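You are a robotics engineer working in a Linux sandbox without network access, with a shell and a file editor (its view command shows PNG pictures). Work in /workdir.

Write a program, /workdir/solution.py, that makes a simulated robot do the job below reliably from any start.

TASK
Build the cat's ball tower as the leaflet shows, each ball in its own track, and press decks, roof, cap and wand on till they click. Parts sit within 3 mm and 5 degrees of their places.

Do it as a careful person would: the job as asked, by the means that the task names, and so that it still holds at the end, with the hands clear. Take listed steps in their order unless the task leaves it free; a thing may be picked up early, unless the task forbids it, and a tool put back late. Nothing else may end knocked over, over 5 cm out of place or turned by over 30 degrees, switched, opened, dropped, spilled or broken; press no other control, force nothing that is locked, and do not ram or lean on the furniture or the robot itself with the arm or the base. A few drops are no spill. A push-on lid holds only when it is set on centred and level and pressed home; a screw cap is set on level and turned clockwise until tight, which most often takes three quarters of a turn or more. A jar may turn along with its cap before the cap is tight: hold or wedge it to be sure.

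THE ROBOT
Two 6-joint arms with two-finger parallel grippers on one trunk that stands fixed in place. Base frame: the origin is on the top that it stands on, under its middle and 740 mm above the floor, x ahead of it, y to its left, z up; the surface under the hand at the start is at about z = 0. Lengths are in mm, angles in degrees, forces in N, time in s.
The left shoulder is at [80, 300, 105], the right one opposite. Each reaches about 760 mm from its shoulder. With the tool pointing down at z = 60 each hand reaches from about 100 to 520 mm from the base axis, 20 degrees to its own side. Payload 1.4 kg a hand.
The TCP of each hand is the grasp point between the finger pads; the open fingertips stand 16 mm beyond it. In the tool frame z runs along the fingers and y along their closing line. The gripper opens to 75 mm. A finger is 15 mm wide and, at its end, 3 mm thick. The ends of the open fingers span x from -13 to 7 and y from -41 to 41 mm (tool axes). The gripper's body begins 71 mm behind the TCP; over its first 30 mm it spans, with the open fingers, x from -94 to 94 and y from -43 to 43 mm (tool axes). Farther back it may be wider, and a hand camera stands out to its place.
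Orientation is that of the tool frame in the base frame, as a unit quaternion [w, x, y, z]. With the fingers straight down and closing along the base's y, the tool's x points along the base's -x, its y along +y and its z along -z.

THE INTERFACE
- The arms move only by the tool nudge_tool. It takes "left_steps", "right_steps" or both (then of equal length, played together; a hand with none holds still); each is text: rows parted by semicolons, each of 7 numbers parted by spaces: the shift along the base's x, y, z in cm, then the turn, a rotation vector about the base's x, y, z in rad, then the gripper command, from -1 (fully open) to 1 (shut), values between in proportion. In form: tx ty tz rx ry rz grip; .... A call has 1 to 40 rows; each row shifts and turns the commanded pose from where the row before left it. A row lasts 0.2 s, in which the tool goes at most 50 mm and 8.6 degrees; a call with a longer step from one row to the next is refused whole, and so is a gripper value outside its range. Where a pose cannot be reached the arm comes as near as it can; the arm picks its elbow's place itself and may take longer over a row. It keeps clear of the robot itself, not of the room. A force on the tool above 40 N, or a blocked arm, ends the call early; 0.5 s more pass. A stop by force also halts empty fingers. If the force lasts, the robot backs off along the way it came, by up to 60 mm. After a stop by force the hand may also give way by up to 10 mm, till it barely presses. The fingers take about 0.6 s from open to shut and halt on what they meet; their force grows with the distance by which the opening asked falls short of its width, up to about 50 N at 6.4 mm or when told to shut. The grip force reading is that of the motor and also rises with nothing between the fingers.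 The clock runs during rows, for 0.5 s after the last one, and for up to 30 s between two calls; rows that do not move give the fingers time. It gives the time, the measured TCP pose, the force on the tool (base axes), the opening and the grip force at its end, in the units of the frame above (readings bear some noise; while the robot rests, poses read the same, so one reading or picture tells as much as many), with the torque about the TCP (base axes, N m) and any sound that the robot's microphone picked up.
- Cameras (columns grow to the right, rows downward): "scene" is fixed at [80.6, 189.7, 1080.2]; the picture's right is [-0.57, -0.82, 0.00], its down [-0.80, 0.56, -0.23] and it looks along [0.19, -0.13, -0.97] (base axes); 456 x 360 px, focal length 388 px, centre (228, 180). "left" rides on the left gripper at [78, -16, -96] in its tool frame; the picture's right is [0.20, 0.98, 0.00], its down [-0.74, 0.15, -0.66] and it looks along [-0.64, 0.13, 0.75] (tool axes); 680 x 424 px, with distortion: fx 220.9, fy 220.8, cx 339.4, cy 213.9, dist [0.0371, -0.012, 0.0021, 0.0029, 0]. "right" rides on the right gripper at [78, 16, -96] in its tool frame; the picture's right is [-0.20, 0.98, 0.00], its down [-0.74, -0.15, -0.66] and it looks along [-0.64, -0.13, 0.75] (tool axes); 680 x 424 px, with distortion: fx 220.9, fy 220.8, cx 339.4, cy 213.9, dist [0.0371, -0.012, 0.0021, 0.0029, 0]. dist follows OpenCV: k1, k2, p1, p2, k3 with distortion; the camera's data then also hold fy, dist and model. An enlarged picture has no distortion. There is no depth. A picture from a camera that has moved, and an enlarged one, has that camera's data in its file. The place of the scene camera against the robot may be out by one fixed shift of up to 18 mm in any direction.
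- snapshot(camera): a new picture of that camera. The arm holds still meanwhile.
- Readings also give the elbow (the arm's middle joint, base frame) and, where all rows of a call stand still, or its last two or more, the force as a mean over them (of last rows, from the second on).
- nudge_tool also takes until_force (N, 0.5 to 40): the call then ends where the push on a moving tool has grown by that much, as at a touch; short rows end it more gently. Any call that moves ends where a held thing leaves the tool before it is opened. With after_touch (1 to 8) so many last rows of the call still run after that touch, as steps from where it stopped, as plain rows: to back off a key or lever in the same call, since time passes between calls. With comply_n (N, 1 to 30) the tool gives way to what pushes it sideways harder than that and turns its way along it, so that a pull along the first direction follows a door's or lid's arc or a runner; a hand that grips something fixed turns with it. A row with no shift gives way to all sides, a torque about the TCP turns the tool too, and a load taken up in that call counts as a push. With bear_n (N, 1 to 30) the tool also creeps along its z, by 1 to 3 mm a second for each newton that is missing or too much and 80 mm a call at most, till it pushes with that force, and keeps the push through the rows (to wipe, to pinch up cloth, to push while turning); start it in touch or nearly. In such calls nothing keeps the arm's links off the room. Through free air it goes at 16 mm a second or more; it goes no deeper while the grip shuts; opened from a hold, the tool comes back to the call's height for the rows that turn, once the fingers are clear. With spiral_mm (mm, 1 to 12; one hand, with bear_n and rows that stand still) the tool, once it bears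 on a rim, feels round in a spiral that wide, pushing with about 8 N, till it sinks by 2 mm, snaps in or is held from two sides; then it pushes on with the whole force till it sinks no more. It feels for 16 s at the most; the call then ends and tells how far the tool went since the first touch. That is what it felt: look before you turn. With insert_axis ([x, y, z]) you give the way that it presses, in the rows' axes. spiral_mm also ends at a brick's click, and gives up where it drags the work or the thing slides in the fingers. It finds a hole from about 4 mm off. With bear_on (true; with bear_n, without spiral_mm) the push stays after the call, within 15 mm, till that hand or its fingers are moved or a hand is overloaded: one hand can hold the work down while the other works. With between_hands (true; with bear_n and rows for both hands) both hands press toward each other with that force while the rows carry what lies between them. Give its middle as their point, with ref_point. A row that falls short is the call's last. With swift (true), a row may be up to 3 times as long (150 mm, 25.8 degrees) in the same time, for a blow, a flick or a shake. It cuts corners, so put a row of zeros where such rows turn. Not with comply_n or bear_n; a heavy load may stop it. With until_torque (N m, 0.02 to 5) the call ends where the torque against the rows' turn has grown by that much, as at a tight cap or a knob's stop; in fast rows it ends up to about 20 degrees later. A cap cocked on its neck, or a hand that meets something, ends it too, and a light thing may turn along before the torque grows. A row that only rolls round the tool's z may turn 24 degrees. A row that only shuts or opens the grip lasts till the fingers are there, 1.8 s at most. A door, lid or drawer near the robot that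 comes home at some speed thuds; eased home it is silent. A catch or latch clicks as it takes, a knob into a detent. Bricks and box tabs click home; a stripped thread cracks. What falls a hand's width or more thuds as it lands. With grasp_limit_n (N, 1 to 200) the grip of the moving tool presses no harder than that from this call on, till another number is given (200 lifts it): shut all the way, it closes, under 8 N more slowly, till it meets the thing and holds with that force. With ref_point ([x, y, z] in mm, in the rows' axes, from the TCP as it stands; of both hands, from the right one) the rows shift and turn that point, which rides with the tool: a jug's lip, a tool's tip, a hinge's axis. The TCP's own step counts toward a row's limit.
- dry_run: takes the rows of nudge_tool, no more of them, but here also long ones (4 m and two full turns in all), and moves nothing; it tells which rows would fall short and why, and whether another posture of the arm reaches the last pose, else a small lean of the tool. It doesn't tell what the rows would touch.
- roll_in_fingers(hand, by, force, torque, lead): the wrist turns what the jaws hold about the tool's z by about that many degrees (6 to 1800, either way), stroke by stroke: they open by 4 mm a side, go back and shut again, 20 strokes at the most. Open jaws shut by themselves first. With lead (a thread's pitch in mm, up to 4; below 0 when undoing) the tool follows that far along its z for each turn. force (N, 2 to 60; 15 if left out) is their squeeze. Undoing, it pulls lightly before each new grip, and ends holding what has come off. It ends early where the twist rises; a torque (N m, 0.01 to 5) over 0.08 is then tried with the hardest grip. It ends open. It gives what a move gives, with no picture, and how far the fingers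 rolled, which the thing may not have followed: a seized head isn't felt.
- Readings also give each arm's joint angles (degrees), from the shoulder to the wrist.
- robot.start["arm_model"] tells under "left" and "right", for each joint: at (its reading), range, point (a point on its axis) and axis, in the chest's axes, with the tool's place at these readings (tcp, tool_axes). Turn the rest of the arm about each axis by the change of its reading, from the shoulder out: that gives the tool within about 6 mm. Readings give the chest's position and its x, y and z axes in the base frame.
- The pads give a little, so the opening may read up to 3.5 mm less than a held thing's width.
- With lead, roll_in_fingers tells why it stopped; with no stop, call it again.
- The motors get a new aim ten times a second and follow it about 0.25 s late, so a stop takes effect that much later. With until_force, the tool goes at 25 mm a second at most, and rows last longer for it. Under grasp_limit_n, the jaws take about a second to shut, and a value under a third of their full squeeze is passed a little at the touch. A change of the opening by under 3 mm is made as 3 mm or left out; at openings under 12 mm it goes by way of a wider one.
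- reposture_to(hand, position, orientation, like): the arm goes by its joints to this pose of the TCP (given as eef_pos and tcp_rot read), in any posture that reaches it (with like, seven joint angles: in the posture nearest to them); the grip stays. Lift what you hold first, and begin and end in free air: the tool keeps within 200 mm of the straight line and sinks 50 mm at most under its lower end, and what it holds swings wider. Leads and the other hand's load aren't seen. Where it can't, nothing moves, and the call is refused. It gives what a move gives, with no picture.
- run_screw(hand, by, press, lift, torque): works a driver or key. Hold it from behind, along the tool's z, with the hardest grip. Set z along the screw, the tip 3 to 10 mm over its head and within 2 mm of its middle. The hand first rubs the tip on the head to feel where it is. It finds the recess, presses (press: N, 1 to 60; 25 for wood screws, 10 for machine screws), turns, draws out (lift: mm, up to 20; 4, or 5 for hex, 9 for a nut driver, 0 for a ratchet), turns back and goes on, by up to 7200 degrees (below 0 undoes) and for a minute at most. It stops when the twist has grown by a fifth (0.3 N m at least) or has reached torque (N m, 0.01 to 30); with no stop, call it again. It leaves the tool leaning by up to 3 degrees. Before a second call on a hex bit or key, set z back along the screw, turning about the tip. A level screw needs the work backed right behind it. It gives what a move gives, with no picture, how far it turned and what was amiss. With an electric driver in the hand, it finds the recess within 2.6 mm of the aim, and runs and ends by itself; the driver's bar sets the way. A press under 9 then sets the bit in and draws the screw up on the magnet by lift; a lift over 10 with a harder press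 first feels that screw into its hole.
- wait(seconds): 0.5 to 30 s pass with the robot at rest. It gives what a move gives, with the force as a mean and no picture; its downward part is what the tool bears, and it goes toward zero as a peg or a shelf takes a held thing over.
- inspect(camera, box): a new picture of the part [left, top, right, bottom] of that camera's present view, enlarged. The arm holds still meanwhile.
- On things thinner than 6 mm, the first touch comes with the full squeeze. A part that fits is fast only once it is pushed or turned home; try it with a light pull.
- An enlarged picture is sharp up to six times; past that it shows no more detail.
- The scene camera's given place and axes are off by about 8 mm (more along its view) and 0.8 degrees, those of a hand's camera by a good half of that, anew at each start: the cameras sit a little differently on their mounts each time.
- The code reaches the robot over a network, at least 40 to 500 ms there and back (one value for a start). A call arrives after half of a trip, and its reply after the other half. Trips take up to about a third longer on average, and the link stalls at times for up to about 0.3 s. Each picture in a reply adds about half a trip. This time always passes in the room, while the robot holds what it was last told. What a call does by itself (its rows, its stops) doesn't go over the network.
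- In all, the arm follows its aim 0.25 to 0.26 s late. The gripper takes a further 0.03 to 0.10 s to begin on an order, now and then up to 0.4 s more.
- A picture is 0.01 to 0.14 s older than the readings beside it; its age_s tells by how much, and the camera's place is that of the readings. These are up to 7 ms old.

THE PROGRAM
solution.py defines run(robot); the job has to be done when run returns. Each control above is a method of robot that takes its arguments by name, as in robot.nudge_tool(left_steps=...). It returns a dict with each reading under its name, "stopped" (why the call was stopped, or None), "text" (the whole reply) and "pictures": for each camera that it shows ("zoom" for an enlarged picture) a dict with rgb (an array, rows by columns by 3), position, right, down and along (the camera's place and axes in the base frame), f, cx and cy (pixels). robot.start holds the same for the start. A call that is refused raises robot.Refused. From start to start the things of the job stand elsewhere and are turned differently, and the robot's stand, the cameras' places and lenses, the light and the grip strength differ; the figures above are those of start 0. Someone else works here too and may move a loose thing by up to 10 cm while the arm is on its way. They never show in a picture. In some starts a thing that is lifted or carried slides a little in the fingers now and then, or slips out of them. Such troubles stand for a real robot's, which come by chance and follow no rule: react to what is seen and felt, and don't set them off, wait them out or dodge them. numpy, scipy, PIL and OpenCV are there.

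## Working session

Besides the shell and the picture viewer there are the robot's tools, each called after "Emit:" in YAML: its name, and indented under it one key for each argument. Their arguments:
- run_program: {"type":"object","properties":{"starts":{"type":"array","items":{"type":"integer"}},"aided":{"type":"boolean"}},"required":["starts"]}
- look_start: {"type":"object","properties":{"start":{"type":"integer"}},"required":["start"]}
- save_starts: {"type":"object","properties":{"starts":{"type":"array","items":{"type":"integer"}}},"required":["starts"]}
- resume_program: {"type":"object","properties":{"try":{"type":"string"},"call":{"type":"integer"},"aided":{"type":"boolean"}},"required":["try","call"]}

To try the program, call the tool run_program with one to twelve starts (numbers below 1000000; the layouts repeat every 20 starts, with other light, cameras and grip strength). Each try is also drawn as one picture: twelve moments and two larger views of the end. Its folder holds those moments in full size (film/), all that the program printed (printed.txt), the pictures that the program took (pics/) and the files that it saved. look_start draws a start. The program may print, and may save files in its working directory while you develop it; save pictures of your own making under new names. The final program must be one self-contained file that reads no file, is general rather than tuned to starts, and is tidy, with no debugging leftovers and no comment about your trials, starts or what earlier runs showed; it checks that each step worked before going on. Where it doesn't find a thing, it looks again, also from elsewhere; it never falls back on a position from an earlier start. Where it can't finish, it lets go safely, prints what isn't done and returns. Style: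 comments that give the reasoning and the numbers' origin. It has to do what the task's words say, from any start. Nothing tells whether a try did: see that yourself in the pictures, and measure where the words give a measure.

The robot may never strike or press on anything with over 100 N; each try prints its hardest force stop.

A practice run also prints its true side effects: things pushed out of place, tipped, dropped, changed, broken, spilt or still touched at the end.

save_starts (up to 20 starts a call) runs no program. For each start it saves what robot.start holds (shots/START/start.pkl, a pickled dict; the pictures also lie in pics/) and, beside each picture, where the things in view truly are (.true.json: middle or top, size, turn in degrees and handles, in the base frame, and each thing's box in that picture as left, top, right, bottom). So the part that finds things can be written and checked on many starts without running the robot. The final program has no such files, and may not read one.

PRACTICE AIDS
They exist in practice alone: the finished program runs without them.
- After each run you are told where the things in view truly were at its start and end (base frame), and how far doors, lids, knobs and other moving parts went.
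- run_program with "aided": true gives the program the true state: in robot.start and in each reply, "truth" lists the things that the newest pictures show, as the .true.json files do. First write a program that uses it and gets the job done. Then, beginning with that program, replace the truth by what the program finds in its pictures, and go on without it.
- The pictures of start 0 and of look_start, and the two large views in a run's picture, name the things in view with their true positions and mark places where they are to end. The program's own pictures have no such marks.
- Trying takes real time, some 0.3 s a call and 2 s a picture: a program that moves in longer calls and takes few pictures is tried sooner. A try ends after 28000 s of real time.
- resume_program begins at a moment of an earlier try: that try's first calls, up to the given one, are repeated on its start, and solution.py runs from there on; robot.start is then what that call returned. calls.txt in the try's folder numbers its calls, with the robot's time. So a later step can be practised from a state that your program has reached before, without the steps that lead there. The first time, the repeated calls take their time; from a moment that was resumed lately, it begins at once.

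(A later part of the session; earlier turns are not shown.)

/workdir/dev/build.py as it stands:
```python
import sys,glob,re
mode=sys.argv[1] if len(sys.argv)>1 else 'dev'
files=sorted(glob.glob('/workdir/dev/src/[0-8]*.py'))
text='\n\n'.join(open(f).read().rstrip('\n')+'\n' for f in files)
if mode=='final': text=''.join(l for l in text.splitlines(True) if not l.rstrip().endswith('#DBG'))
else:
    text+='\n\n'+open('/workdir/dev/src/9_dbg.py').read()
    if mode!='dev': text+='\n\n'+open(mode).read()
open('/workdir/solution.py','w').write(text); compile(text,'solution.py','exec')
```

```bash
    def scan(self, arm, parts):
        """Looks for parts in a wide picture and checks each likely place in an enlarged one."""
        wide = arm.look()
        DBG.save(wide, 'scan')  #DBG
        found = []
        for part in sorted(parts, key=lambda part: -part.radius):
            for guess in sorted(spot(wide, part, part.rest), key=lambda fit: -fit.share)[:3]:
                if arm.distance(guess.p) > 620:
                    continue
                view = arm.look(around(part, guess, 25))
                fit = fit_part(view, part, guess, 10, 0.06)
                DBG.say('scan', arm.side, part.name, guess.p, guess.share, '->', fit.p, slant(fit.axis), fit.share, DBG.true(part), DBG.save(view, part.name, guess))  #DBG
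                if fit.share > part.proof and abs(fit.p[2] - part.rest) < 30:
                    place = view.on_plane(view.project(fit.p), part.rest)[0]
                    self.places[part] = arm.level_by(fit, part.rest) if part.is_wide else Fit(place, UP)
                    wide = arm.place_camera(wide)
                    found.append(part)
                    break
        return found

    def search(self, parts):
        """Looks from one lookout after the other till all the parts are found."""
        missing = list(parts)
        for inward in (20, 55, -30):
            for arm in self.arms:
                if missing and not arm.load:
                    azimuth = -inward if arm.side == 'left' else inward - 30
                    self.lookout(arm, azimuth)
                    found = self.scan(arm, missing)
                    missing = [part for part in missing if part not in found]
        return missing

    def find(self, part):
        if self.search([part]):
            raise Trouble(f'the {part.name} is nowhere to be seen')

    def fit_tower(self, view, guess, slack, others=()):
        """Fits all that is built; the Fit's point is the one on the table."""
        solid = Solid([section + [0, part.seat] for part in self.built for section in part.solid.sections])
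        level = [part for part in self.built if part.is_wide][-1]
        rough = fit_part(view, level, Fit(guess.p + level.seat * guess.axis, guess.axis), slack, 0.06, others)
        starts = [guess, Fit(rough.p - level.seat * rough.axis, rough.axis)]
        return max((fit_edges(view, solid, start, others=others) for start in starts), key=lambda fit: fit.share)

    def see_tower(self, arm, slack=12):
        """Looks at the tower, levels the arm's readings by it and notes its place."""
        frame_rings = [(FOOT.radius + slack, 0), (60, self.top + slack)]
        view = arm.look(ring_points([frame_rings], self.tower, UP))
        fit = self.fit_tower(view, Fit(self.tower, UP), slack, [(arm.load.solid, arm.carried)] if arm.load else [])
        DBG.say('tower', arm.side, fit.p - self.tower, slant(fit.axis), fit.share, DBG.true(FOOT), DBG.save(view, 'tower', self.tower, len(self.built)))  #DBG
        if fit.share < 0.45 or slant(fit.axis) > 10:
            raise Trouble('the tower is not where it was')
        self.places[FOOT] = arm.level_by(fit, 0)
        return self.tower

    def post(self, arm, close):
        """Sets a hand where its camera sees the tower's top from the side, under its own fingers."""
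        back, over = (130, 75) if close else (170, 115)
        azimuth = arm.bearing(self.tower)
        reach = max(arm.distance(self.tower) - back, 170)
        self.travel(arm, arm.base + reach * heading(azimuth) + (self.top + over) * UP, stance(azimuth, 45))
        arm.measure_mount()
        return self.see_tower(arm)

    # -- picking

    def spot_in_tower(self, arm, part):
        """Where a part ends; a ball goes in the stretch of its track that is nearest to the arm."""
        aside = part.track * heading(arm.bearing(self.tower)) if part.is_ball else ZERO
        return self.tower - aside + part.seat * UP

    def choose_arm(self, part):
        """The nearer arm that can do it, and the least tilt of its hand that reaches over the tower."""
        for arm in sorted(self.arms, key=lambda arm: arm.distance(self.places[part].p)):
            point = self.spot_in_tower(arm, part) + part.hold * UP
            source = self.places[part].p + part.hold * UP
            for tilt in range(part.tilt, 56, 4):
                R = stance(arm.bearing(self.tower), tilt)
                if (all(arm.reaches(*holding(point + z * UP, R), 8) for z in (0, part.lead + TRANSIT))
                        and all(arm.reaches(*holding(source + z * UP, stance(arm.bearing(source), tilt))) for z in (0, 50))):
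                    return arm, tilt
        raise Trouble(f'no arm reaches both the {part.name} and the tower')

    def see_part(self, arm, part, slack, margin):
        guess = self.places[part]
        view = arm.look(around(part, guess, margin))
        fit = fit_part(view, part, guess, slack, 0.06 if part.is_wide else 0.03)
        DBG.say('see', arm.side, part.name, fit.p, fit.p - guess.p, slant(fit.axis), fit.share, DBG.true(part), DBG.save(view, part.name, guess))  #DBG
        if fit.share < part.proof:
            del self.places[part]
            raise Trouble(f'the {part.name} is not where it was')
        self.places[part] = arm.level_by(fit, part.rest, upright=part.is_wide)
        return arm.place_camera(view)

    def choose_grasp(self, arm, part, tilt, opening, rim):
        """The hand's axes for the grasp: as near to the arm's own plane as the room round it allows."""
        point = self.places[part].p + part.hold * UP
        obstacles = np.vstack([self.obstacles(part)] + [(*p[:2], 3, 13) for p in rim])
        options = []
        for offset in range(-90, 91, 10):
            R = stance(arm.bearing(point) + offset, tilt)
            if all(arm.reaches(*holding(point + z * UP, R)) for z in (0, 50)):
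                room = self.clearance(arm, *holding(point, R), obstacles, opening)
                options.append((min(room, 12) - 0.04 * abs(offset), room, R, offset))
        for _, room, R, offset in sorted(options, key=lambda option: -option[0])[:6]:
            DBG.say('grasp', part.name, 'tilt', tilt, 'offset', offset, 'room', room, len(rim))  #DBG
            if room > -2 and arm.is_free_to(arm.joints(*holding(point, R))):
                return R
        raise Trouble(f'no room to grasp the {part.name}')

    def pick(self, arm, part, tilt):
        place = self.places[part].p
        self.travel(arm, at_height(place, max(part.rest + part.top + 50, 115)), stance(arm.bearing(place), 15))
        view = self.see_part(arm, part, 15, 40)
        opening = min(part.width + (16 if part is CAP else 24), 75)
        R = self.choose_grasp(arm, part, tilt, opening, tray_rim(view, self.places[part].p))
        # The fingertips wait 12 mm over the hold's upper end, and for the wand beside its spring.
        above = (part.hold + 38) * UP
        self.travel(arm, *holding(self.places[part].p + max(above[2] + 25, part.top + 25) * UP, R))
        self.see_part(arm, part, 10, 20)
        for _ in range(3):
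            arm.approach(*holding(self.places[part].p + above, R))
            self.see_part(arm, part, 4, 12)
            if length(arm.p - holding(self.places[part].p + above, R)[0]) < 3.5:
                break
        if opening < 75:
            arm.set_fingers(opening)
        place = self.places[part]
        for _ in range(2):
            arm.approach(*holding(place.p + part.hold * UP, R))
            if length(arm.p - holding(place.p + part.hold * UP, R)[0]) < 2:
                break
        else:
            if length(arm.p - holding(place.p + part.hold * UP, R)[0]) > 5:
                raise Trouble(f'the hand does not get down round the {part.name}')
        arm.set_fingers(0, grasp_limit_n=part.squeeze)
        # Shutting, the fingers draw the part into their middle.
        arm.load, arm.carried = part, place
        arm.hold.p[1] = -part.hold * arm.hold.axis[1]
        if not arm.has_load():
            raise Trouble(f'the fingers missed the {part.name}')
        del self.places[part]
        arm.glide([arm.joints(arm.p + 45 * UP, arm.R, give=9)], 10)
        self.see_load(arm)

    def see_load(self, arm):
        """Checks that the part is still held, and measures how."""
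        part, guess = arm.load, arm.carried
        if not arm.has_load():
            raise Trouble(f'the {part.name} slipped out')
        view = arm.look(around(part, guess, 10))
        fit = fit_part(view, part, guess, 4, 0.06 if part.is_wide else 0.04)
        if fit.share > 0.3:
            arm.carried = fit
        DBG.say('load', part.name, (fit.p - guess.p) @ arm.R, np.degrees(swing(guess.axis, fit.axis)) @ arm.R, 'pad', arm.hold.p + part.hold * arm.hold.axis, fit.share, DBG.true(part), DBG.save(view, 'held ' + part.name, guess))  #DBG

    # -- placing

    def upright_at(self, arm, place, R):
        """Pose of the hand, turned the least from R, that has its load upright at a place."""
        R = turn(swing(R @ arm.hold.axis, UP)) @ R
        return place - R @ arm.hold.p, R

    def lay_ball(self, arm, part, tilt):
        R = stance(arm.bearing(self.tower), tilt)
        arm.hold.axis = UP @ R
        self.travel(arm, *self.upright_at(arm, self.spot_in_tower(arm, part) + 60 * UP, R))
        self.see_tower(arm)
        arm.approach(*self.upright_at(arm, self.spot_in_tower(arm, part) + 28 * UP, R))
        self.see_load(arm)
        self.see_tower(arm, 4)
        arm.approach(*self.upright_at(arm, self.spot_in_tower(arm, part) + 12 * UP, R))
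        arm.approach(*self.upright_at(arm, self.spot_in_tower(arm, part), R))
        DBG.say('ball at', arm.carried.p - self.spot_in_tower(arm, part))  #DBG
        self.let_go(arm, 14)

    def in_track(self, arm, part):
        """Does this hand's camera show the ball lying in its track? It may have rolled along."""
        view = arm.look(ring_points([[(part.track + 45, part.seat - 25), (part.track + 45, part.seat + 40)]], self.tower, UP))
        tower = self.fit_tower(view, Fit(self.tower, UP), 12)
        for guess in spot(view, part, part.seat + tower.p[2]):
            fit = fit_part(view, part, guess, 5, 0)
            x, y, z = (fit.p - tower.p) @ frame(tower.axis)
            DBG.say('track', arm.side, part.name, np.hypot(x, y) - part.track, z - part.seat, fit.share, tower.share, DBG.true(part), DBG.save(view, 'track', self.tower))  #DBG
            if fit.share > 0.3 and abs(np.hypot(x, y) - part.track) < 7 and abs(z - part.seat) < 5:
                return True
        return False

    def sight(self, arm, part, tower, guess):
        """One camera's measure of a part against the tower, both given as that arm expects them.

        Gives the part's underside and axis in the tower's frame, counted from its seat, the line
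        of sight, and the tower as seen.
        """
        room = 15 if part.is_wide else 35
        view = arm.look(np.vstack([around(part, guess, room), around(part, Fit(tower.p + (part.seat - 40) * UP, UP), room)]))
        tower = self.fit_tower(view, tower, 6, [(part.solid, guess)])
        fit = fit_part(view, part, guess, 8, 0.05)
        tower = self.fit_tower(view, tower, 2, [(part.solid, fit)])
        axes = frame(tower.axis)
        seen = Fit((fit.p - tower.p) @ axes - part.seat * UP, fit.axis @ axes, fit.share)
        DBG.say('   sight', arm.side, part.name, seen.p, np.degrees(swing(UP, seen.axis))[:2], fit.share, tower.share, 'surprise', fit.p - guess.p, DBG.true(part), DBG.true(FOOT), DBG.save(view, 'sight', guess, tower, len(self.built)))  #DBG
        if tower.share < 0.4:
            raise Trouble('the tower is not where it was')
        return seen, unit(fit.p - view.eye), tower

    def gauge(self, arm, watcher, part):
        """Where the carried part is against its seat. A camera judges depth four times worse than
        the rest, so for the small parts the carrying hand's own view, at right angles, is added."""
        if not arm.has_load():
            raise Trouble(f'the {part.name} slipped out')
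        sights = []
        if not part.is_wide:
            seen, line, tower = self.sight(arm, part, arm.tower, arm.carried)
            if seen.share > 0.3:
                arm.carried = Fit(tower.p + frame(tower.axis) @ (seen.p + part.seat * UP), frame(tower.axis) @ seen.axis)
                sights.append((seen, line))
            arm.tower = tower
        into_watcher = frame(watcher.tower.axis) @ frame(arm.tower.axis).T
        guess = Fit(watcher.tower.p + into_watcher @ (arm.carried.p - arm.tower.p), into_watcher @ arm.carried.axis)
        seen, line, watcher.tower = self.sight(watcher, part, watcher.tower, guess)
        if seen.share > 0.3:
            sights.append((seen, line))
        if not sights:
            raise Trouble(f'the {part.name} cannot be seen over the tower')
        weights = [np.eye(3) - (1 - 1 / 16) * np.outer(line, line) for _, line in sights]
        offset, axis = (np.linalg.solve(sum(weights), sum(w @ v for w, v in zip(weights, values)))
                        for values in ([seen.p for seen, _ in sights], [seen.axis for seen, _ in sights]))
        if part.is_wide:
            tower_axis = turn(swing(unit(axis), UP)) @ arm.carried.axis
            arm.tower = Fit(arm.carried.p - frame(tower_axis) @ (offset + part.seat * UP), tower_axis)
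        DBG.say('gauge', part.name, offset, np.degrees(swing(UP, unit(axis)))[:2])  #DBG
        return Fit(offset, unit(axis))

    def corrected(self, arm, gauged, wanted):
        """Pose of the hand that brings the load upright, from the gauged to the wanted offset."""
        righting = turn(swing(gauged.axis, UP))
        underside = arm.carried.p
        return underside + frame(arm.tower.axis) @ (wanted - gauged.p) + righting @ (arm.p - underside), righting @ arm.R

    def line_up(self, arm, watcher, part):
        """Hovers the part over its mouth, so placed that a dip takes it through the middle."""
        tolerance = 1.2 if part.is_wide else 0.6
        gauged = self.gauge(arm, watcher, part)
        for attempt in range(8):
            height = HOVER if length(gauged.p[:2]) < 6 and gauged.p[2] < part.lead + 22 else 14
            arm.approach(*self.corrected(arm, gauged, (part.lead + height) * UP - height * arm.drift_of_dip()))
            gauged = self.gauge(arm, watcher, part)
            gap = gauged.p[2] - part.lead
            miss = length((gauged.p + max(gap, 0) * arm.drift_of_dip())[:2])
            if gap < HOVER + 4 and miss < tolerance * (1 + 0.2 * attempt) and slant(gauged.axis) < 1.5 + 0.3 * attempt:
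                return gauged
        raise Trouble(f'the {part.name} cannot be lined up')

    def set_on(self, arm, watcher, part, tilt):
        arm.tower = Fit(self.tower, UP)
        pose = self.upright_at(arm, self.tower + (part.seat + part.lead + TRANSIT) * UP, stance(arm.bearing(self.tower), tilt))
        self.travel(arm, *pose)
        self.see_load(arm)
        if not part.is_wide:
            arm.tower = Fit(self.see_tower(arm), UP)
        gauged = self.line_up(arm, watcher, part)
        arm.clicked = False
        seated = self.corrected(arm, gauged, ZERO)
        arm.dip(gauged.p[2] - part.lead + 4)
        self.gauge(arm, watcher, part)  #DBG
        arm.glide([arm.joints(*seated)], 4)
        gauged = self.gauge(arm, watcher, part)
        rest, point = arm.q, arm.carried.p + part.hold * arm.carried.axis
        for force in (8, 16, 24, 32) if part.clicks else (6,):
            arm.bear_down(rest, point, force)
            self.gauge(arm, watcher, part)  #DBG
            if arm.clicked:
                break
        arm.run(arm.ramp(arm.aim, arm.q - arm.sag, 15))
        self.let_go(arm, 24)
        self.sight(watcher, part, watcher.tower, Fit(watcher.tower.p + part.seat * watcher.tower.axis, watcher.tower.axis))

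    def let_go(self, arm, spare):
        """Opens by spare mm, draws back along the fingers and upward, and opens fully."""
        part, arm.load = arm.load, None
        arm.set_fingers(part.width + spare)
        away = 45 * UP - (45 * arm.R[:, 2] if part is WAND else ZERO)
        arm.glide([arm.joints(arm.p + away, arm.R, give=15)], 15)
        arm.set_fingers(75)

    # -- the steps

    def step(self, part):
        if part not in self.places:
            self.find(part)
        arm, tilt = self.choose_arm(part)
        watcher = self.arms[arm is self.arms[0]]
        DBG.say('=====', part.name, arm.side, tilt)  #DBG
        watcher.tower = Fit(self.post(watcher, close=part.radius < 50 and not part.is_ball), UP)
        self.pick(arm, part, tilt)
        if part.is_ball:
            self.lay_ball(arm, part, tilt)
            self.in_track(watcher, part)
            self.in_track(arm, part)
        else:
            self.set_on(arm, watcher, part, tilt)
        self.built.append(part)

    def run(self):
        for arm in self.arms:
            arm.measure_mount()
        self.search([FOOT] + STEPS)
        for part in STEPS:
            self.step(part)
        for arm in self.arms:
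            self.lookout(arm, 0)


def run(robot):
    try:  #DBG
        Job(robot).run()
    finally: DBG.end()  #DBG
EOF
python3 - <<'EOF'
s=open('/workdir/dev/src/1_parts.py').read()
s=s.replace("        self.is_wide = self.radius > 50\n","        self.is_wide = self.radius > 50\n        self.proof = 0.45\n")
open('/workdir/dev/src/1_parts.py','w').write(s)
EOF
python3 dev/build.py dev; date
```

```text
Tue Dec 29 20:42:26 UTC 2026
```

Emit:
run_program:
  starts: [1]
  aided: true

```text
start 1: the program crashed; ended at 5 s after 6 calls; force stops 0; side effects: none; picture: runs/011_start1/film.png
truly, at the start (base frame, mm): ball tower foot middle [372.0, -54.0, 30.0], turned -92.0 degrees; track ball middle [274.0, 274.0, 22.0], turned -87.0 degrees; track ball middle [278.0, 204.0, 22.0], turned -87.0 degrees; track ball middle [283.0, 134.0, 22.0], turned -87.0 degrees; catnip pot middle [266.0, -239.0, 28.0], turned -95.0 degrees; wide deck middle [431.0, 213.0, 33.0], turned -87.0 degrees; narrow deck middle [447.0, -321.0, 33.0], turned -95.0 degrees; tower roof middle [296.0, -370.0, 24.0], turned -95.0 degrees; vented cap middle [338.0, -246.0, 16.0], turned -95.0 degrees; teaser wand middle [491.0, -433.0, 59.0], turned -95.0 degrees; parts tray middle [380.0, -335.0, 9.0], turned -95.0 degrees; parts tray middle [386.0, 210.0, 7.0], turned -87.0 degrees; leaflet middle [664.0, 256.0, 133.0], turned -90.0 degrees; orange t-shirt middle [673.0, -141.0, 32.0], its own corners (two of the hem, then the upper outer ends) [[594.0, -145.0, 1.0], [666.0, -137.0, 1.0], [722.0, -239.0, 1.0], [618.0, -64.0, 1.0]], the middle of its top edge [757.0, -164.0, 5.0], 21% lying open
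truly, at the end (base frame, mm): ball tower foot middle [372.0, -54.0, 30.0], turned -92.0 degrees; track ball middle [274.0, 274.0, 22.0], turned -87.0 degrees; track ball middle [278.0, 204.0, 22.0], turned -87.0 degrees; track ball middle [283.0, 134.0, 22.0], turned -87.0 degrees; catnip pot middle [266.0, -239.0, 28.0], turned -95.0 degrees; wide deck middle [431.0, 213.0, 33.0], turned -87.0 degrees; narrow deck middle [447.0, -321.0, 33.0], turned -95.0 degrees; tower roof middle [296.0, -370.0, 24.0], turned -95.0 degrees; vented cap middle [338.0, -246.0, 16.0], turned -95.0 degrees; teaser wand middle [491.0, -433.0, 59.0], turned -95.0 degrees; parts tray middle [380.0, -335.0, 9.0], turned -95.0 degrees; parts tray middle [386.0, 210.0, 7.0], turned -87.0 degrees; orange t-shirt middle [673.0, -141.0, 32.0], its own corners (two of the hem, then the upper outer ends) [[594.0, -145.0, 1.0], [666.0, -137.0, 1.0], [722.0, -239.0, 1.0], [618.0, -64.0, 1.0]], the middle of its top edge [757.0, -164.0, 5.0], 21% lying open; leaflet middle [664.0, 256.0, 133.0], turned -90.0 degrees
Traceback (most recent call last):
  File "solution.py", line 1197, in run
    Job(robot).run()
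    ~~~~~~~~~~~~~~^^
  File "solution.py", line 1188, in run
    self.search([FOOT] + STEPS)
    ~~~~~~~~~~~^^^^^^^^^^^^^^^^
  File "solution.py", line 909, in search
    found = self.scan(arm, missing)
  File "solution.py", line 892, in scan
    DBG.say('scan', arm.side, part.name, guess.p, guess.share, '->', fit.p, slant(fit.axis), fit.share, DBG.true(part), DBG.save(view, part.name, guess))  #DBG
                                                                                                                        ~~~~~~~~^^^^^^^^^^^^^^^^^^^^^^^^
  File "solution.py", line 1221, in save
    pickle.dump((tag,pic,view.gains,view.eye,view.axes,data),open(f'v/{DBG.n:03d}.pkl','wb'))
    ~~~~~~~~~~~^^^^^^^^^^^^^^^^^^^^^^^^^^^^^^^^^^^^^^^^^^^^^^^^^^^^^^^^^^^^^^^^^^^^^^^^^^^^^^
_pickle.PicklingError: Can't pickle <class '<run_path>.Fit'>: import of module '<run_path>' failed
```

```bash
cd /workdir && sed -i "s/view.eye,view.axes,data),open/view.eye,view.axes,[(d.p,d.axis) if isinstance(d,Fit) else d for d in data]),open/" dev/src/9_dbg.py && cat runs/011_start1/log.txt | cut -c1-250; python3 dev/build.py dev
```

```text
keys ['stopped', 'text', '3.35 times; it has an f, cx and cy of its own', 'truth', 'pictures']
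mount left [-3.5  4.2 -0.2] 0.15
keys ['stopped', 'text', '3.34 times; it has an f, cx and cy of its own', 'truth', 'pictures']
mount right [-0.9  1.3 -0.2] 3.94
     . 4.3 l 17 [263.  227.1 165.9] e [0.9 0.6 0.9] [-0.2  0.  -0.3] F [-0.2  0.9 -0.2] w 75.1 
mount left [-1.3  2.5 -3.8] 0.23
```

Emit:
run_program:
  starts: [1]
  aided: true

```text
start 1: the program crashed; ended at 480 s after 322 calls; force stops 0; side effects: tower wand is still touched; picture: runs/012_start1/film.png
truly, at the start (base frame, mm): ball tower foot middle [372.0, -54.0, 30.0], turned -92.0 degrees; track ball middle [274.0, 274.0, 22.0], turned -87.0 degrees; track ball middle [278.0, 204.0, 22.0], turned -87.0 degrees; track ball middle [283.0, 134.0, 22.0], turned -87.0 degrees; catnip pot middle [266.0, -239.0, 28.0], turned -95.0 degrees; wide deck middle [431.0, 213.0, 33.0], turned -87.0 degrees; narrow deck middle [447.0, -321.0, 33.0], turned -95.0 degrees; tower roof middle [296.0, -370.0, 24.0], turned -95.0 degrees; vented cap middle [338.0, -246.0, 16.0], turned -95.0 degrees; teaser wand middle [491.0, -433.0, 59.0], turned -95.0 degrees; parts tray middle [380.0, -335.0, 9.0], turned -95.0 degrees; parts tray middle [386.0, 210.0, 7.0], turned -87.0 degrees; leaflet middle [664.0, 256.0, 133.0], turned -90.0 degrees; orange t-shirt middle [673.0, -141.0, 32.0], its own corners (two of the hem, then the upper outer ends) [[594.0, -145.0, 1.0], [666.0, -137.0, 1.0], [722.0, -239.0, 1.0], [618.0, -64.0, 1.0]], the middle of its top edge [757.0, -164.0, 5.0], 21% lying open
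truly, at the end (base frame, mm): ball tower foot middle [372.0, -54.0, 30.0], turned -92.0 degrees; track ball middle [311.0, 10.0, 24.0], turned -139.0 degrees; track ball middle [323.0, -2.0, 70.0], turned -113.0 degrees; track ball middle [332.0, -12.0, 116.0], turned -100.0 degrees; catnip pot middle [371.0, -54.0, 181.0], turned -45.0 degrees; wide deck middle [372.0, -54.0, 77.0], turned -123.0 degrees; narrow deck middle [372.0, -54.0, 123.0], turned -53.0 degrees; tower roof middle [372.0, -54.0, 160.0], turned -41.0 degrees; vented cap middle [371.0, -54.0, 210.0], turned -128.0 degrees; teaser wand middle [488.0, -435.0, 59.0], turned -95.0 degrees; parts tray middle [380.0, -335.0, 9.0], turned -95.0 degrees; orange t-shirt middle [673.0, -141.0, 32.0], its own corners (two of the hem, then the upper outer ends) [[594.0, -145.0, 1.0], [666.0, -137.0, 1.0], [722.0, -239.0, 1.0], [618.0, -64.0, 1.0]], the middle of its top edge [757.0, -164.0, 5.0], 21% lying open; parts tray middle [386.0, 210.0, 7.0], turned -87.0 degrees
Traceback (most recent call last):
  File "solution.py", line 1197, in run
    Job(robot).run()
    ~~~~~~~~~~~~~~^^
  File "solution.py", line 1190, in run
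    self.step(part)
    ~~~~~~~~~^^^^^^
  File "solution.py", line 1176, in step
    self.pick(arm, part, tilt)
    ~~~~~~~~~^^^^^^^^^^^^^^^^^
  File "solution.py", line 1021, in pick
    raise Trouble(f'the fingers missed the {part.name}')
<run_path>.Trouble: the fingers missed the wand
```

```bash
cd /workdir; grep -v '^     \.' runs/012_start1/log.txt | cut -c1-200 | sed -n 1,200p | awk 'NR<=75'; grep -i 'click\|sound\|heard' runs/012_start1/log.txt | cut -c1-260
```

```text
keys ['stopped', 'text', '3.35 times; it has an f, cx and cy of its own', 'truth', 'pictures']
mount left [-3.5  4.2 -0.2] 0.15
keys ['stopped', 'text', '3.34 times; it has an f, cx and cy of its own', 'truth', 'pictures']
mount right [-0.9  1.3 -0.2] 3.94
mount left [-1.3  2.5 -3.8] 0.23
scan left foot [353.  -50.6   2. ] 0.9 -> [357.7 -56.1  -3.4] 3.25 0.82 TRUE [372.0, -54.0] 0.0 tilt 0 [v5]
scan left wide deck [433.4 211.5   4. ] 0.94 -> [432.5 211.5   4.1] 0.15 0.81 TRUE [431.0, 213.0] 4.0 tilt 0 [v6]
scan left cap [ 330.3 -251.6    4. ] 0.84 -> [ 349.8 -308.   -21.1] 5.1 0.53 TRUE [338.0, -246.0] 4.0 tilt 0 [v7]
scan left catnip pot [ 274.6 -154.1    4. ] 0.27 -> [ 286.9 -135.8   11.7] 4.92 0.4 TRUE [266.0, -239.0] 4.0 tilt 0 [v8]
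scan left red ball [275.6 276.1  21.5] 0.87 -> [277.7 276.5  17.6] 0.0 1.0 [[274.0, 274.0, 22.0], [278.0, 204.0, 22.0], [283.0, 134.0, 22.0]] [v9]
scan left blue ball [278.8 205.2  21.5] 0.73 -> [280.4 204.7  17.6] 0.0 1.0 [[274.0, 274.0, 22.0], [278.0, 204.0, 22.0], [283.0, 134.0, 22.0]] [v10]
scan left yellow ball [280.7 135.1  21.5] 0.93 -> [283.2 132.8  17.6] 0.0 1.0 [[274.0, 274.0, 22.0], [278.0, 204.0, 22.0], [283.0, 134.0, 22.0]] [v11]
mount right [ 6.2  3.7 -3.3] 0.06
scan right narrow deck [ 433.7 -330.1    4. ] 0.82 -> [ 442.5 -331.4   -4.6] 3.0 0.83 TRUE [447.0, -321.0] 4.0 tilt 0 [v14]
scan right roof [ 294.5 -371.2    4. ] 0.89 -> [ 293.5 -370.6    5.6] 0.26 0.85 TRUE [296.0, -370.0] 4.0 tilt 0 [v15]
scan right catnip pot [ 274.8 -237.6    4. ] 0.94 -> [ 276.2 -236.8    2.3] 0.26 0.91 TRUE [266.0, -239.0] 4.0 tilt 0 [v16]
scan right wand [ 484.6 -450.8    5. ] 0.77 -> [ 486.1 -451.7    3.6] 1.13 0.85 TRUE [491.0, -433.0] 5.0 tilt 0 [v17]
===== red ball left 15
mount right [ 6.2  3.7 -3.2] 0.16
tower right [10.  -6.  -5.2] 2.96 0.89 TRUE [372.0, -54.0] 0.0 tilt 0 [v19]
see left red ball [276.9 273.5  18.5] [ 1.1 -2.5 -3. ] 0.0 1.0 [[274.0, 274.0, 22.0], [278.0, 204.0, 22.0], [283.0, 134.0, 22.0]] [v20]
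grasp red ball tilt 15 offset 10 room 11.47 156
see left red ball [275.7 274.2  23.4] [-1.2  0.8  1.9] 0.0 1.0 [[274.0, 274.0, 22.0], [278.0, 204.0, 22.0], [283.0, 134.0, 22.0]] [v21]
see left red ball [275.5 274.4  22.5] [-0.2  0.1  1. ] 0.0 1.0 [[274.0, 274.0, 22.0], [278.0, 204.0, 22.0], [283.0, 134.0, 22.0]] [v22]
load red ball [ 0.5 -0.2 -1.4] [-0. -0.  0.] pad [-0.3 -0.2  6.7] 0.98 [[275.0, 275.0, 67.0], [278.0, 204.0, 22.0], [283.0, 134.0, 22.0]] [v23]
tower left [-9.1 21.4  1.8] 0.75 0.7 TRUE [372.0, -54.0] 0.0 tilt 0 [v24]
load red ball [0.2 0.  0.1] [-0. -0.  0.] pad [-0.1 -0.2  6.7] 0.98 [[313.0, 10.0, 56.0], [278.0, 204.0, 22.0], [283.0, 134.0, 22.0]] [v25]
tower left [-0.5 -0.8  0.1] 0.02 0.72 TRUE [372.0, -54.0] 0.0 tilt 0 [v26]
ball at [-1.  -0.2 -0.4]
track right red ball 1.38 -3.96 0.92 0.83 [[311.0, 10.0, 24.0], [278.0, 204.0, 22.0], [283.0, 134.0, 22.0]] [v27]
track left red ball 0.56 -1.7 0.98 0.74 [[311.0, 10.0, 24.0], [278.0, 204.0, 22.0], [283.0, 134.0, 22.0]] [v28]
===== wide deck left 19
tower right [  8.1 -21.7  -0.6] 0.38 0.86 TRUE [372.0, -54.0] 0.0 tilt 0 [v29]
see left wide deck [431.3 216.7   2.9] [-0.8  5.2 -1.1] 0.48 0.86 TRUE [431.0, 213.0] 4.0 tilt 0 [v30]
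grasp wide deck tilt 19 offset 0 room 53.62 0
see left wide deck [431.7 215.6   3.1] [ 0.4 -0.2 -0.9] 0.14 0.82 TRUE [431.0, 213.0] 4.0 tilt 0 [v31]
see left wide deck [430.9 214.    4.3] [-0.7 -1.4  0.3] 0.15 0.82 TRUE [431.0, 213.0] 4.0 tilt 0 [v32]
load wide deck [-0.3 -0.3 -0.2] [-0.  -0.2  0. ] pad [-1.1 -0.3  8.6] 0.79 TRUE [430.0, 214.0] 37.0 tilt 2 [v33]
load wide deck [0.1 0.  0. ] [ 0.   0.1 -0. ] pad [-1.1 -0.3  8.6] 0.78 TRUE [379.0, -80.0] 90.0 tilt 3 [v34]
   sight right wide deck [  8.3 -26.6  47.7] [-1.8 -2.2] 0.83 0.83 surprise [  5.7 -24.6  -1. ] TRUE [379.0, -80.0] 90.0 tilt 3 TRUE [372.0, -54.0] 0.0 tilt 0 [v35]
gauge wide deck [  8.3 -26.6  47.7] [-1.8 -2.2]
   sight right wide deck [ 0.2  2.9 22.6] [1.1 0.2] 0.83 0.84 surprise [ 3.4  2.2 -1.2] TRUE [371.0, -53.0] 67.0 tilt 1 TRUE [372.0, -54.0] 0.0 tilt 0 [v36]
gauge wide deck [ 0.2  2.9 22.6] [1.1 0.2]
   sight right wide deck [-0.3 -0.4 19.1] [-0.2  0.1] 0.82 0.88 surprise [-0.1 -0.5  0.3] TRUE [371.0, -55.0] 65.0 tilt 1 TRUE [372.0, -54.0] 0.0 tilt 0 [v37]
gauge wide deck [-0.3 -0.4 19.1] [-0.2  0.1]
   sight right wide deck [-0.6  0.  12.4] [0.6 0.6] 0.8 0.89 surprise [-0.1 -0.2 -0.3] TRUE [371.0, -55.0] 57.0 tilt 1 TRUE [372.0, -54.0] 0.0 tilt 0 [v38]
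gauge wide deck [-0.6  0.  12.4] [0.6 0.6]
   sight right wide deck [2.6 0.8 1.2] [-0.4 -0.6] 0.77 0.9 surprise [-0.2 -0.4  0.2] TRUE [372.0, -54.0] 49.0 tilt 0 TRUE [372.0, -54.0] 0.0 tilt 0 [v39]
gauge wide deck [2.6 0.8 1.2] [-0.4 -0.6]
   sight right wide deck [1.  0.4 2.4] [ 0.2 -0.3] 0.75 0.89 surprise [-0.3 -0.8  0.9] TRUE [372.0, -54.0] 49.0 tilt 0 TRUE [372.0, -54.0] 0.0 tilt 0 [v40]
gauge wide deck [1.  0.4 2.4] [ 0.2 -0.3]
   sight right wide deck [1.  0.5 2.3] [ 0.2 -0.3] 0.73 0.89 surprise [ 0.1 -0.7  0.9] TRUE [372.0, -54.0] 49.0 tilt 0 TRUE [372.0, -54.0] 0.0 tilt 0 [v41]
gauge wide deck [1.  0.5 2.3] [ 0.2 -0.3]
   sight right wide deck [0.8 0.5 1.3] [ 0.2 -0.3] 0.76 0.9 surprise [ 0.9 -0.6  0.9] TRUE [372.0, -54.0] 48.0 tilt 0 TRUE [372.0, -54.0] 0.0 tilt 0 [v42]
gauge wide deck [0.8 0.5 1.3] [ 0.2 -0.3]
   sight right wide deck [0.9 0.5 1.2] [ 0.2 -0.3] 0.76 0.88 surprise [ 1.9 -3.   6.8] TRUE [372.0, -54.0] 48.0 tilt 0 TRUE [372.0, -54.0] 0.0 tilt 0 [v43]
gauge wide deck [0.9 0.5 1.2] [ 0.2 -0.3]
   sight right wide deck [1.  0.6 1.2] [ 0.2 -0.4] 0.82 0.89 surprise [0.9 0.5 1.3] TRUE [372.0, -54.0] 48.0 tilt 0 TRUE [372.0, -54.0] 0.0 tilt 0 [v44]
===== blue ball left 15
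tower right [-1.1 -0.7  1. ] 0.51 0.77 TRUE [372.0, -54.0] 0.0 tilt 0 [v45]
see left blue ball [281.  206.9  18.9] [ 2.6  1.5 -2.6] 0.0 1.0 [[311.0, 10.0, 24.0], [278.0, 204.0, 22.0], [283.0, 134.0, 22.0]] [v46]
grasp blue ball tilt 15 offset 0 room 15.77 59
see left blue ball [280.2 206.6  22.9] [-0.8 -0.3  1.4] 0.0 1.0 [[311.0, 10.0, 24.0], [278.0, 204.0, 22.0], [283.0, 134.0, 22.0]] [v47]
see left blue ball [279.6 206.2  22.5] [-0.6 -0.4  1. ] 0.0 1.0 [[311.0, 10.0, 24.0], [278.0, 204.0, 22.0], [283.0, 134.0, 22.0]] [v48]
load blue ball [ 0.5 -0.3 -1.5] [-0. -0.  0.] pad [ 0.9 -0.3  7. ] 0.98 [[311.0, 10.0, 24.0], [278.0, 205.0, 66.0], [283.0, 134.0, 22.0]] [v49]
tower left [-9.8 22.4  3.5] 0.66 0.74 TRUE [372.0, -54.0] 0.0 tilt 0 [v50]
load blue ball [ 0.2  0.  -0.1] [-0. -0.  0.] pad [ 1.1 -0.3  6.8] 1.0 [[311.0, 10.0, 24.0], [322.0, 1.0, 104.0], [283.0, 134.0, 22.0]] [v51]
tower left [-0.7 -1.1 -0. ] 0.15 0.71 TRUE [372.0, -54.0] 0.0 tilt 0 [v52]
ball at [ 0.5 -1.5  0.4]
track right blue ball -0.08 -6.07 0.98 0.76 [[311.0, 10.0, 24.0], [323.0, -2.0, 70.0], [283.0, 134.0, 22.0]] [v53]
track left blue ball -1.84 -2.76 1.0 0.74 [[311.0, 10.0, 24.0], [323.0, -2.0, 70.0], [283.0, 134.0, 22.0]] [v54]
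===== narrow deck right 19
mount left [-1.3  2.5 -3.8] 0.23
tower left [ 3.5 -0.2 -6.5] 0.62 0.74 TRUE [372.0, -54.0] 0.0 tilt 0 [v56]
see right narrow deck [ 451.2 -325.2    4.3] [0.4 9.1 0.3] 3.07 0.8 TRUE [447.0, -321.0] 4.0 tilt 0 [v57]
     . 98.3 l 5 [370.6 -41.9  85.9] e [ 26.7 -31.6  71.6] [-11.6  -9.8   0.2] F [-2.3  2.5 20.9] w 50.8  heard: snap
     . 200.7 r 4 [371.1 -63.5 132. ] e [24.8 20.2 55.7] [  8.7 -10.7   0.1] F [-3.4 -1.4 21. ] w 50.8  heard: snap
     . 312.3 r 5 [370.7 -66.  173.1] e [34.6 27.4 58.8] [ 11.2 -14.1  -0.3] F [-2.2  0.2 21.4] w 50.2  heard: snap
     . 446.9 r 5 [372.5 -63.5 212.7] e [44.1 32.5 64.3] [ 13.1 -17.2  -0.2] F [-0.7 -0.6 21.3] w 39.4  heard: snap
```

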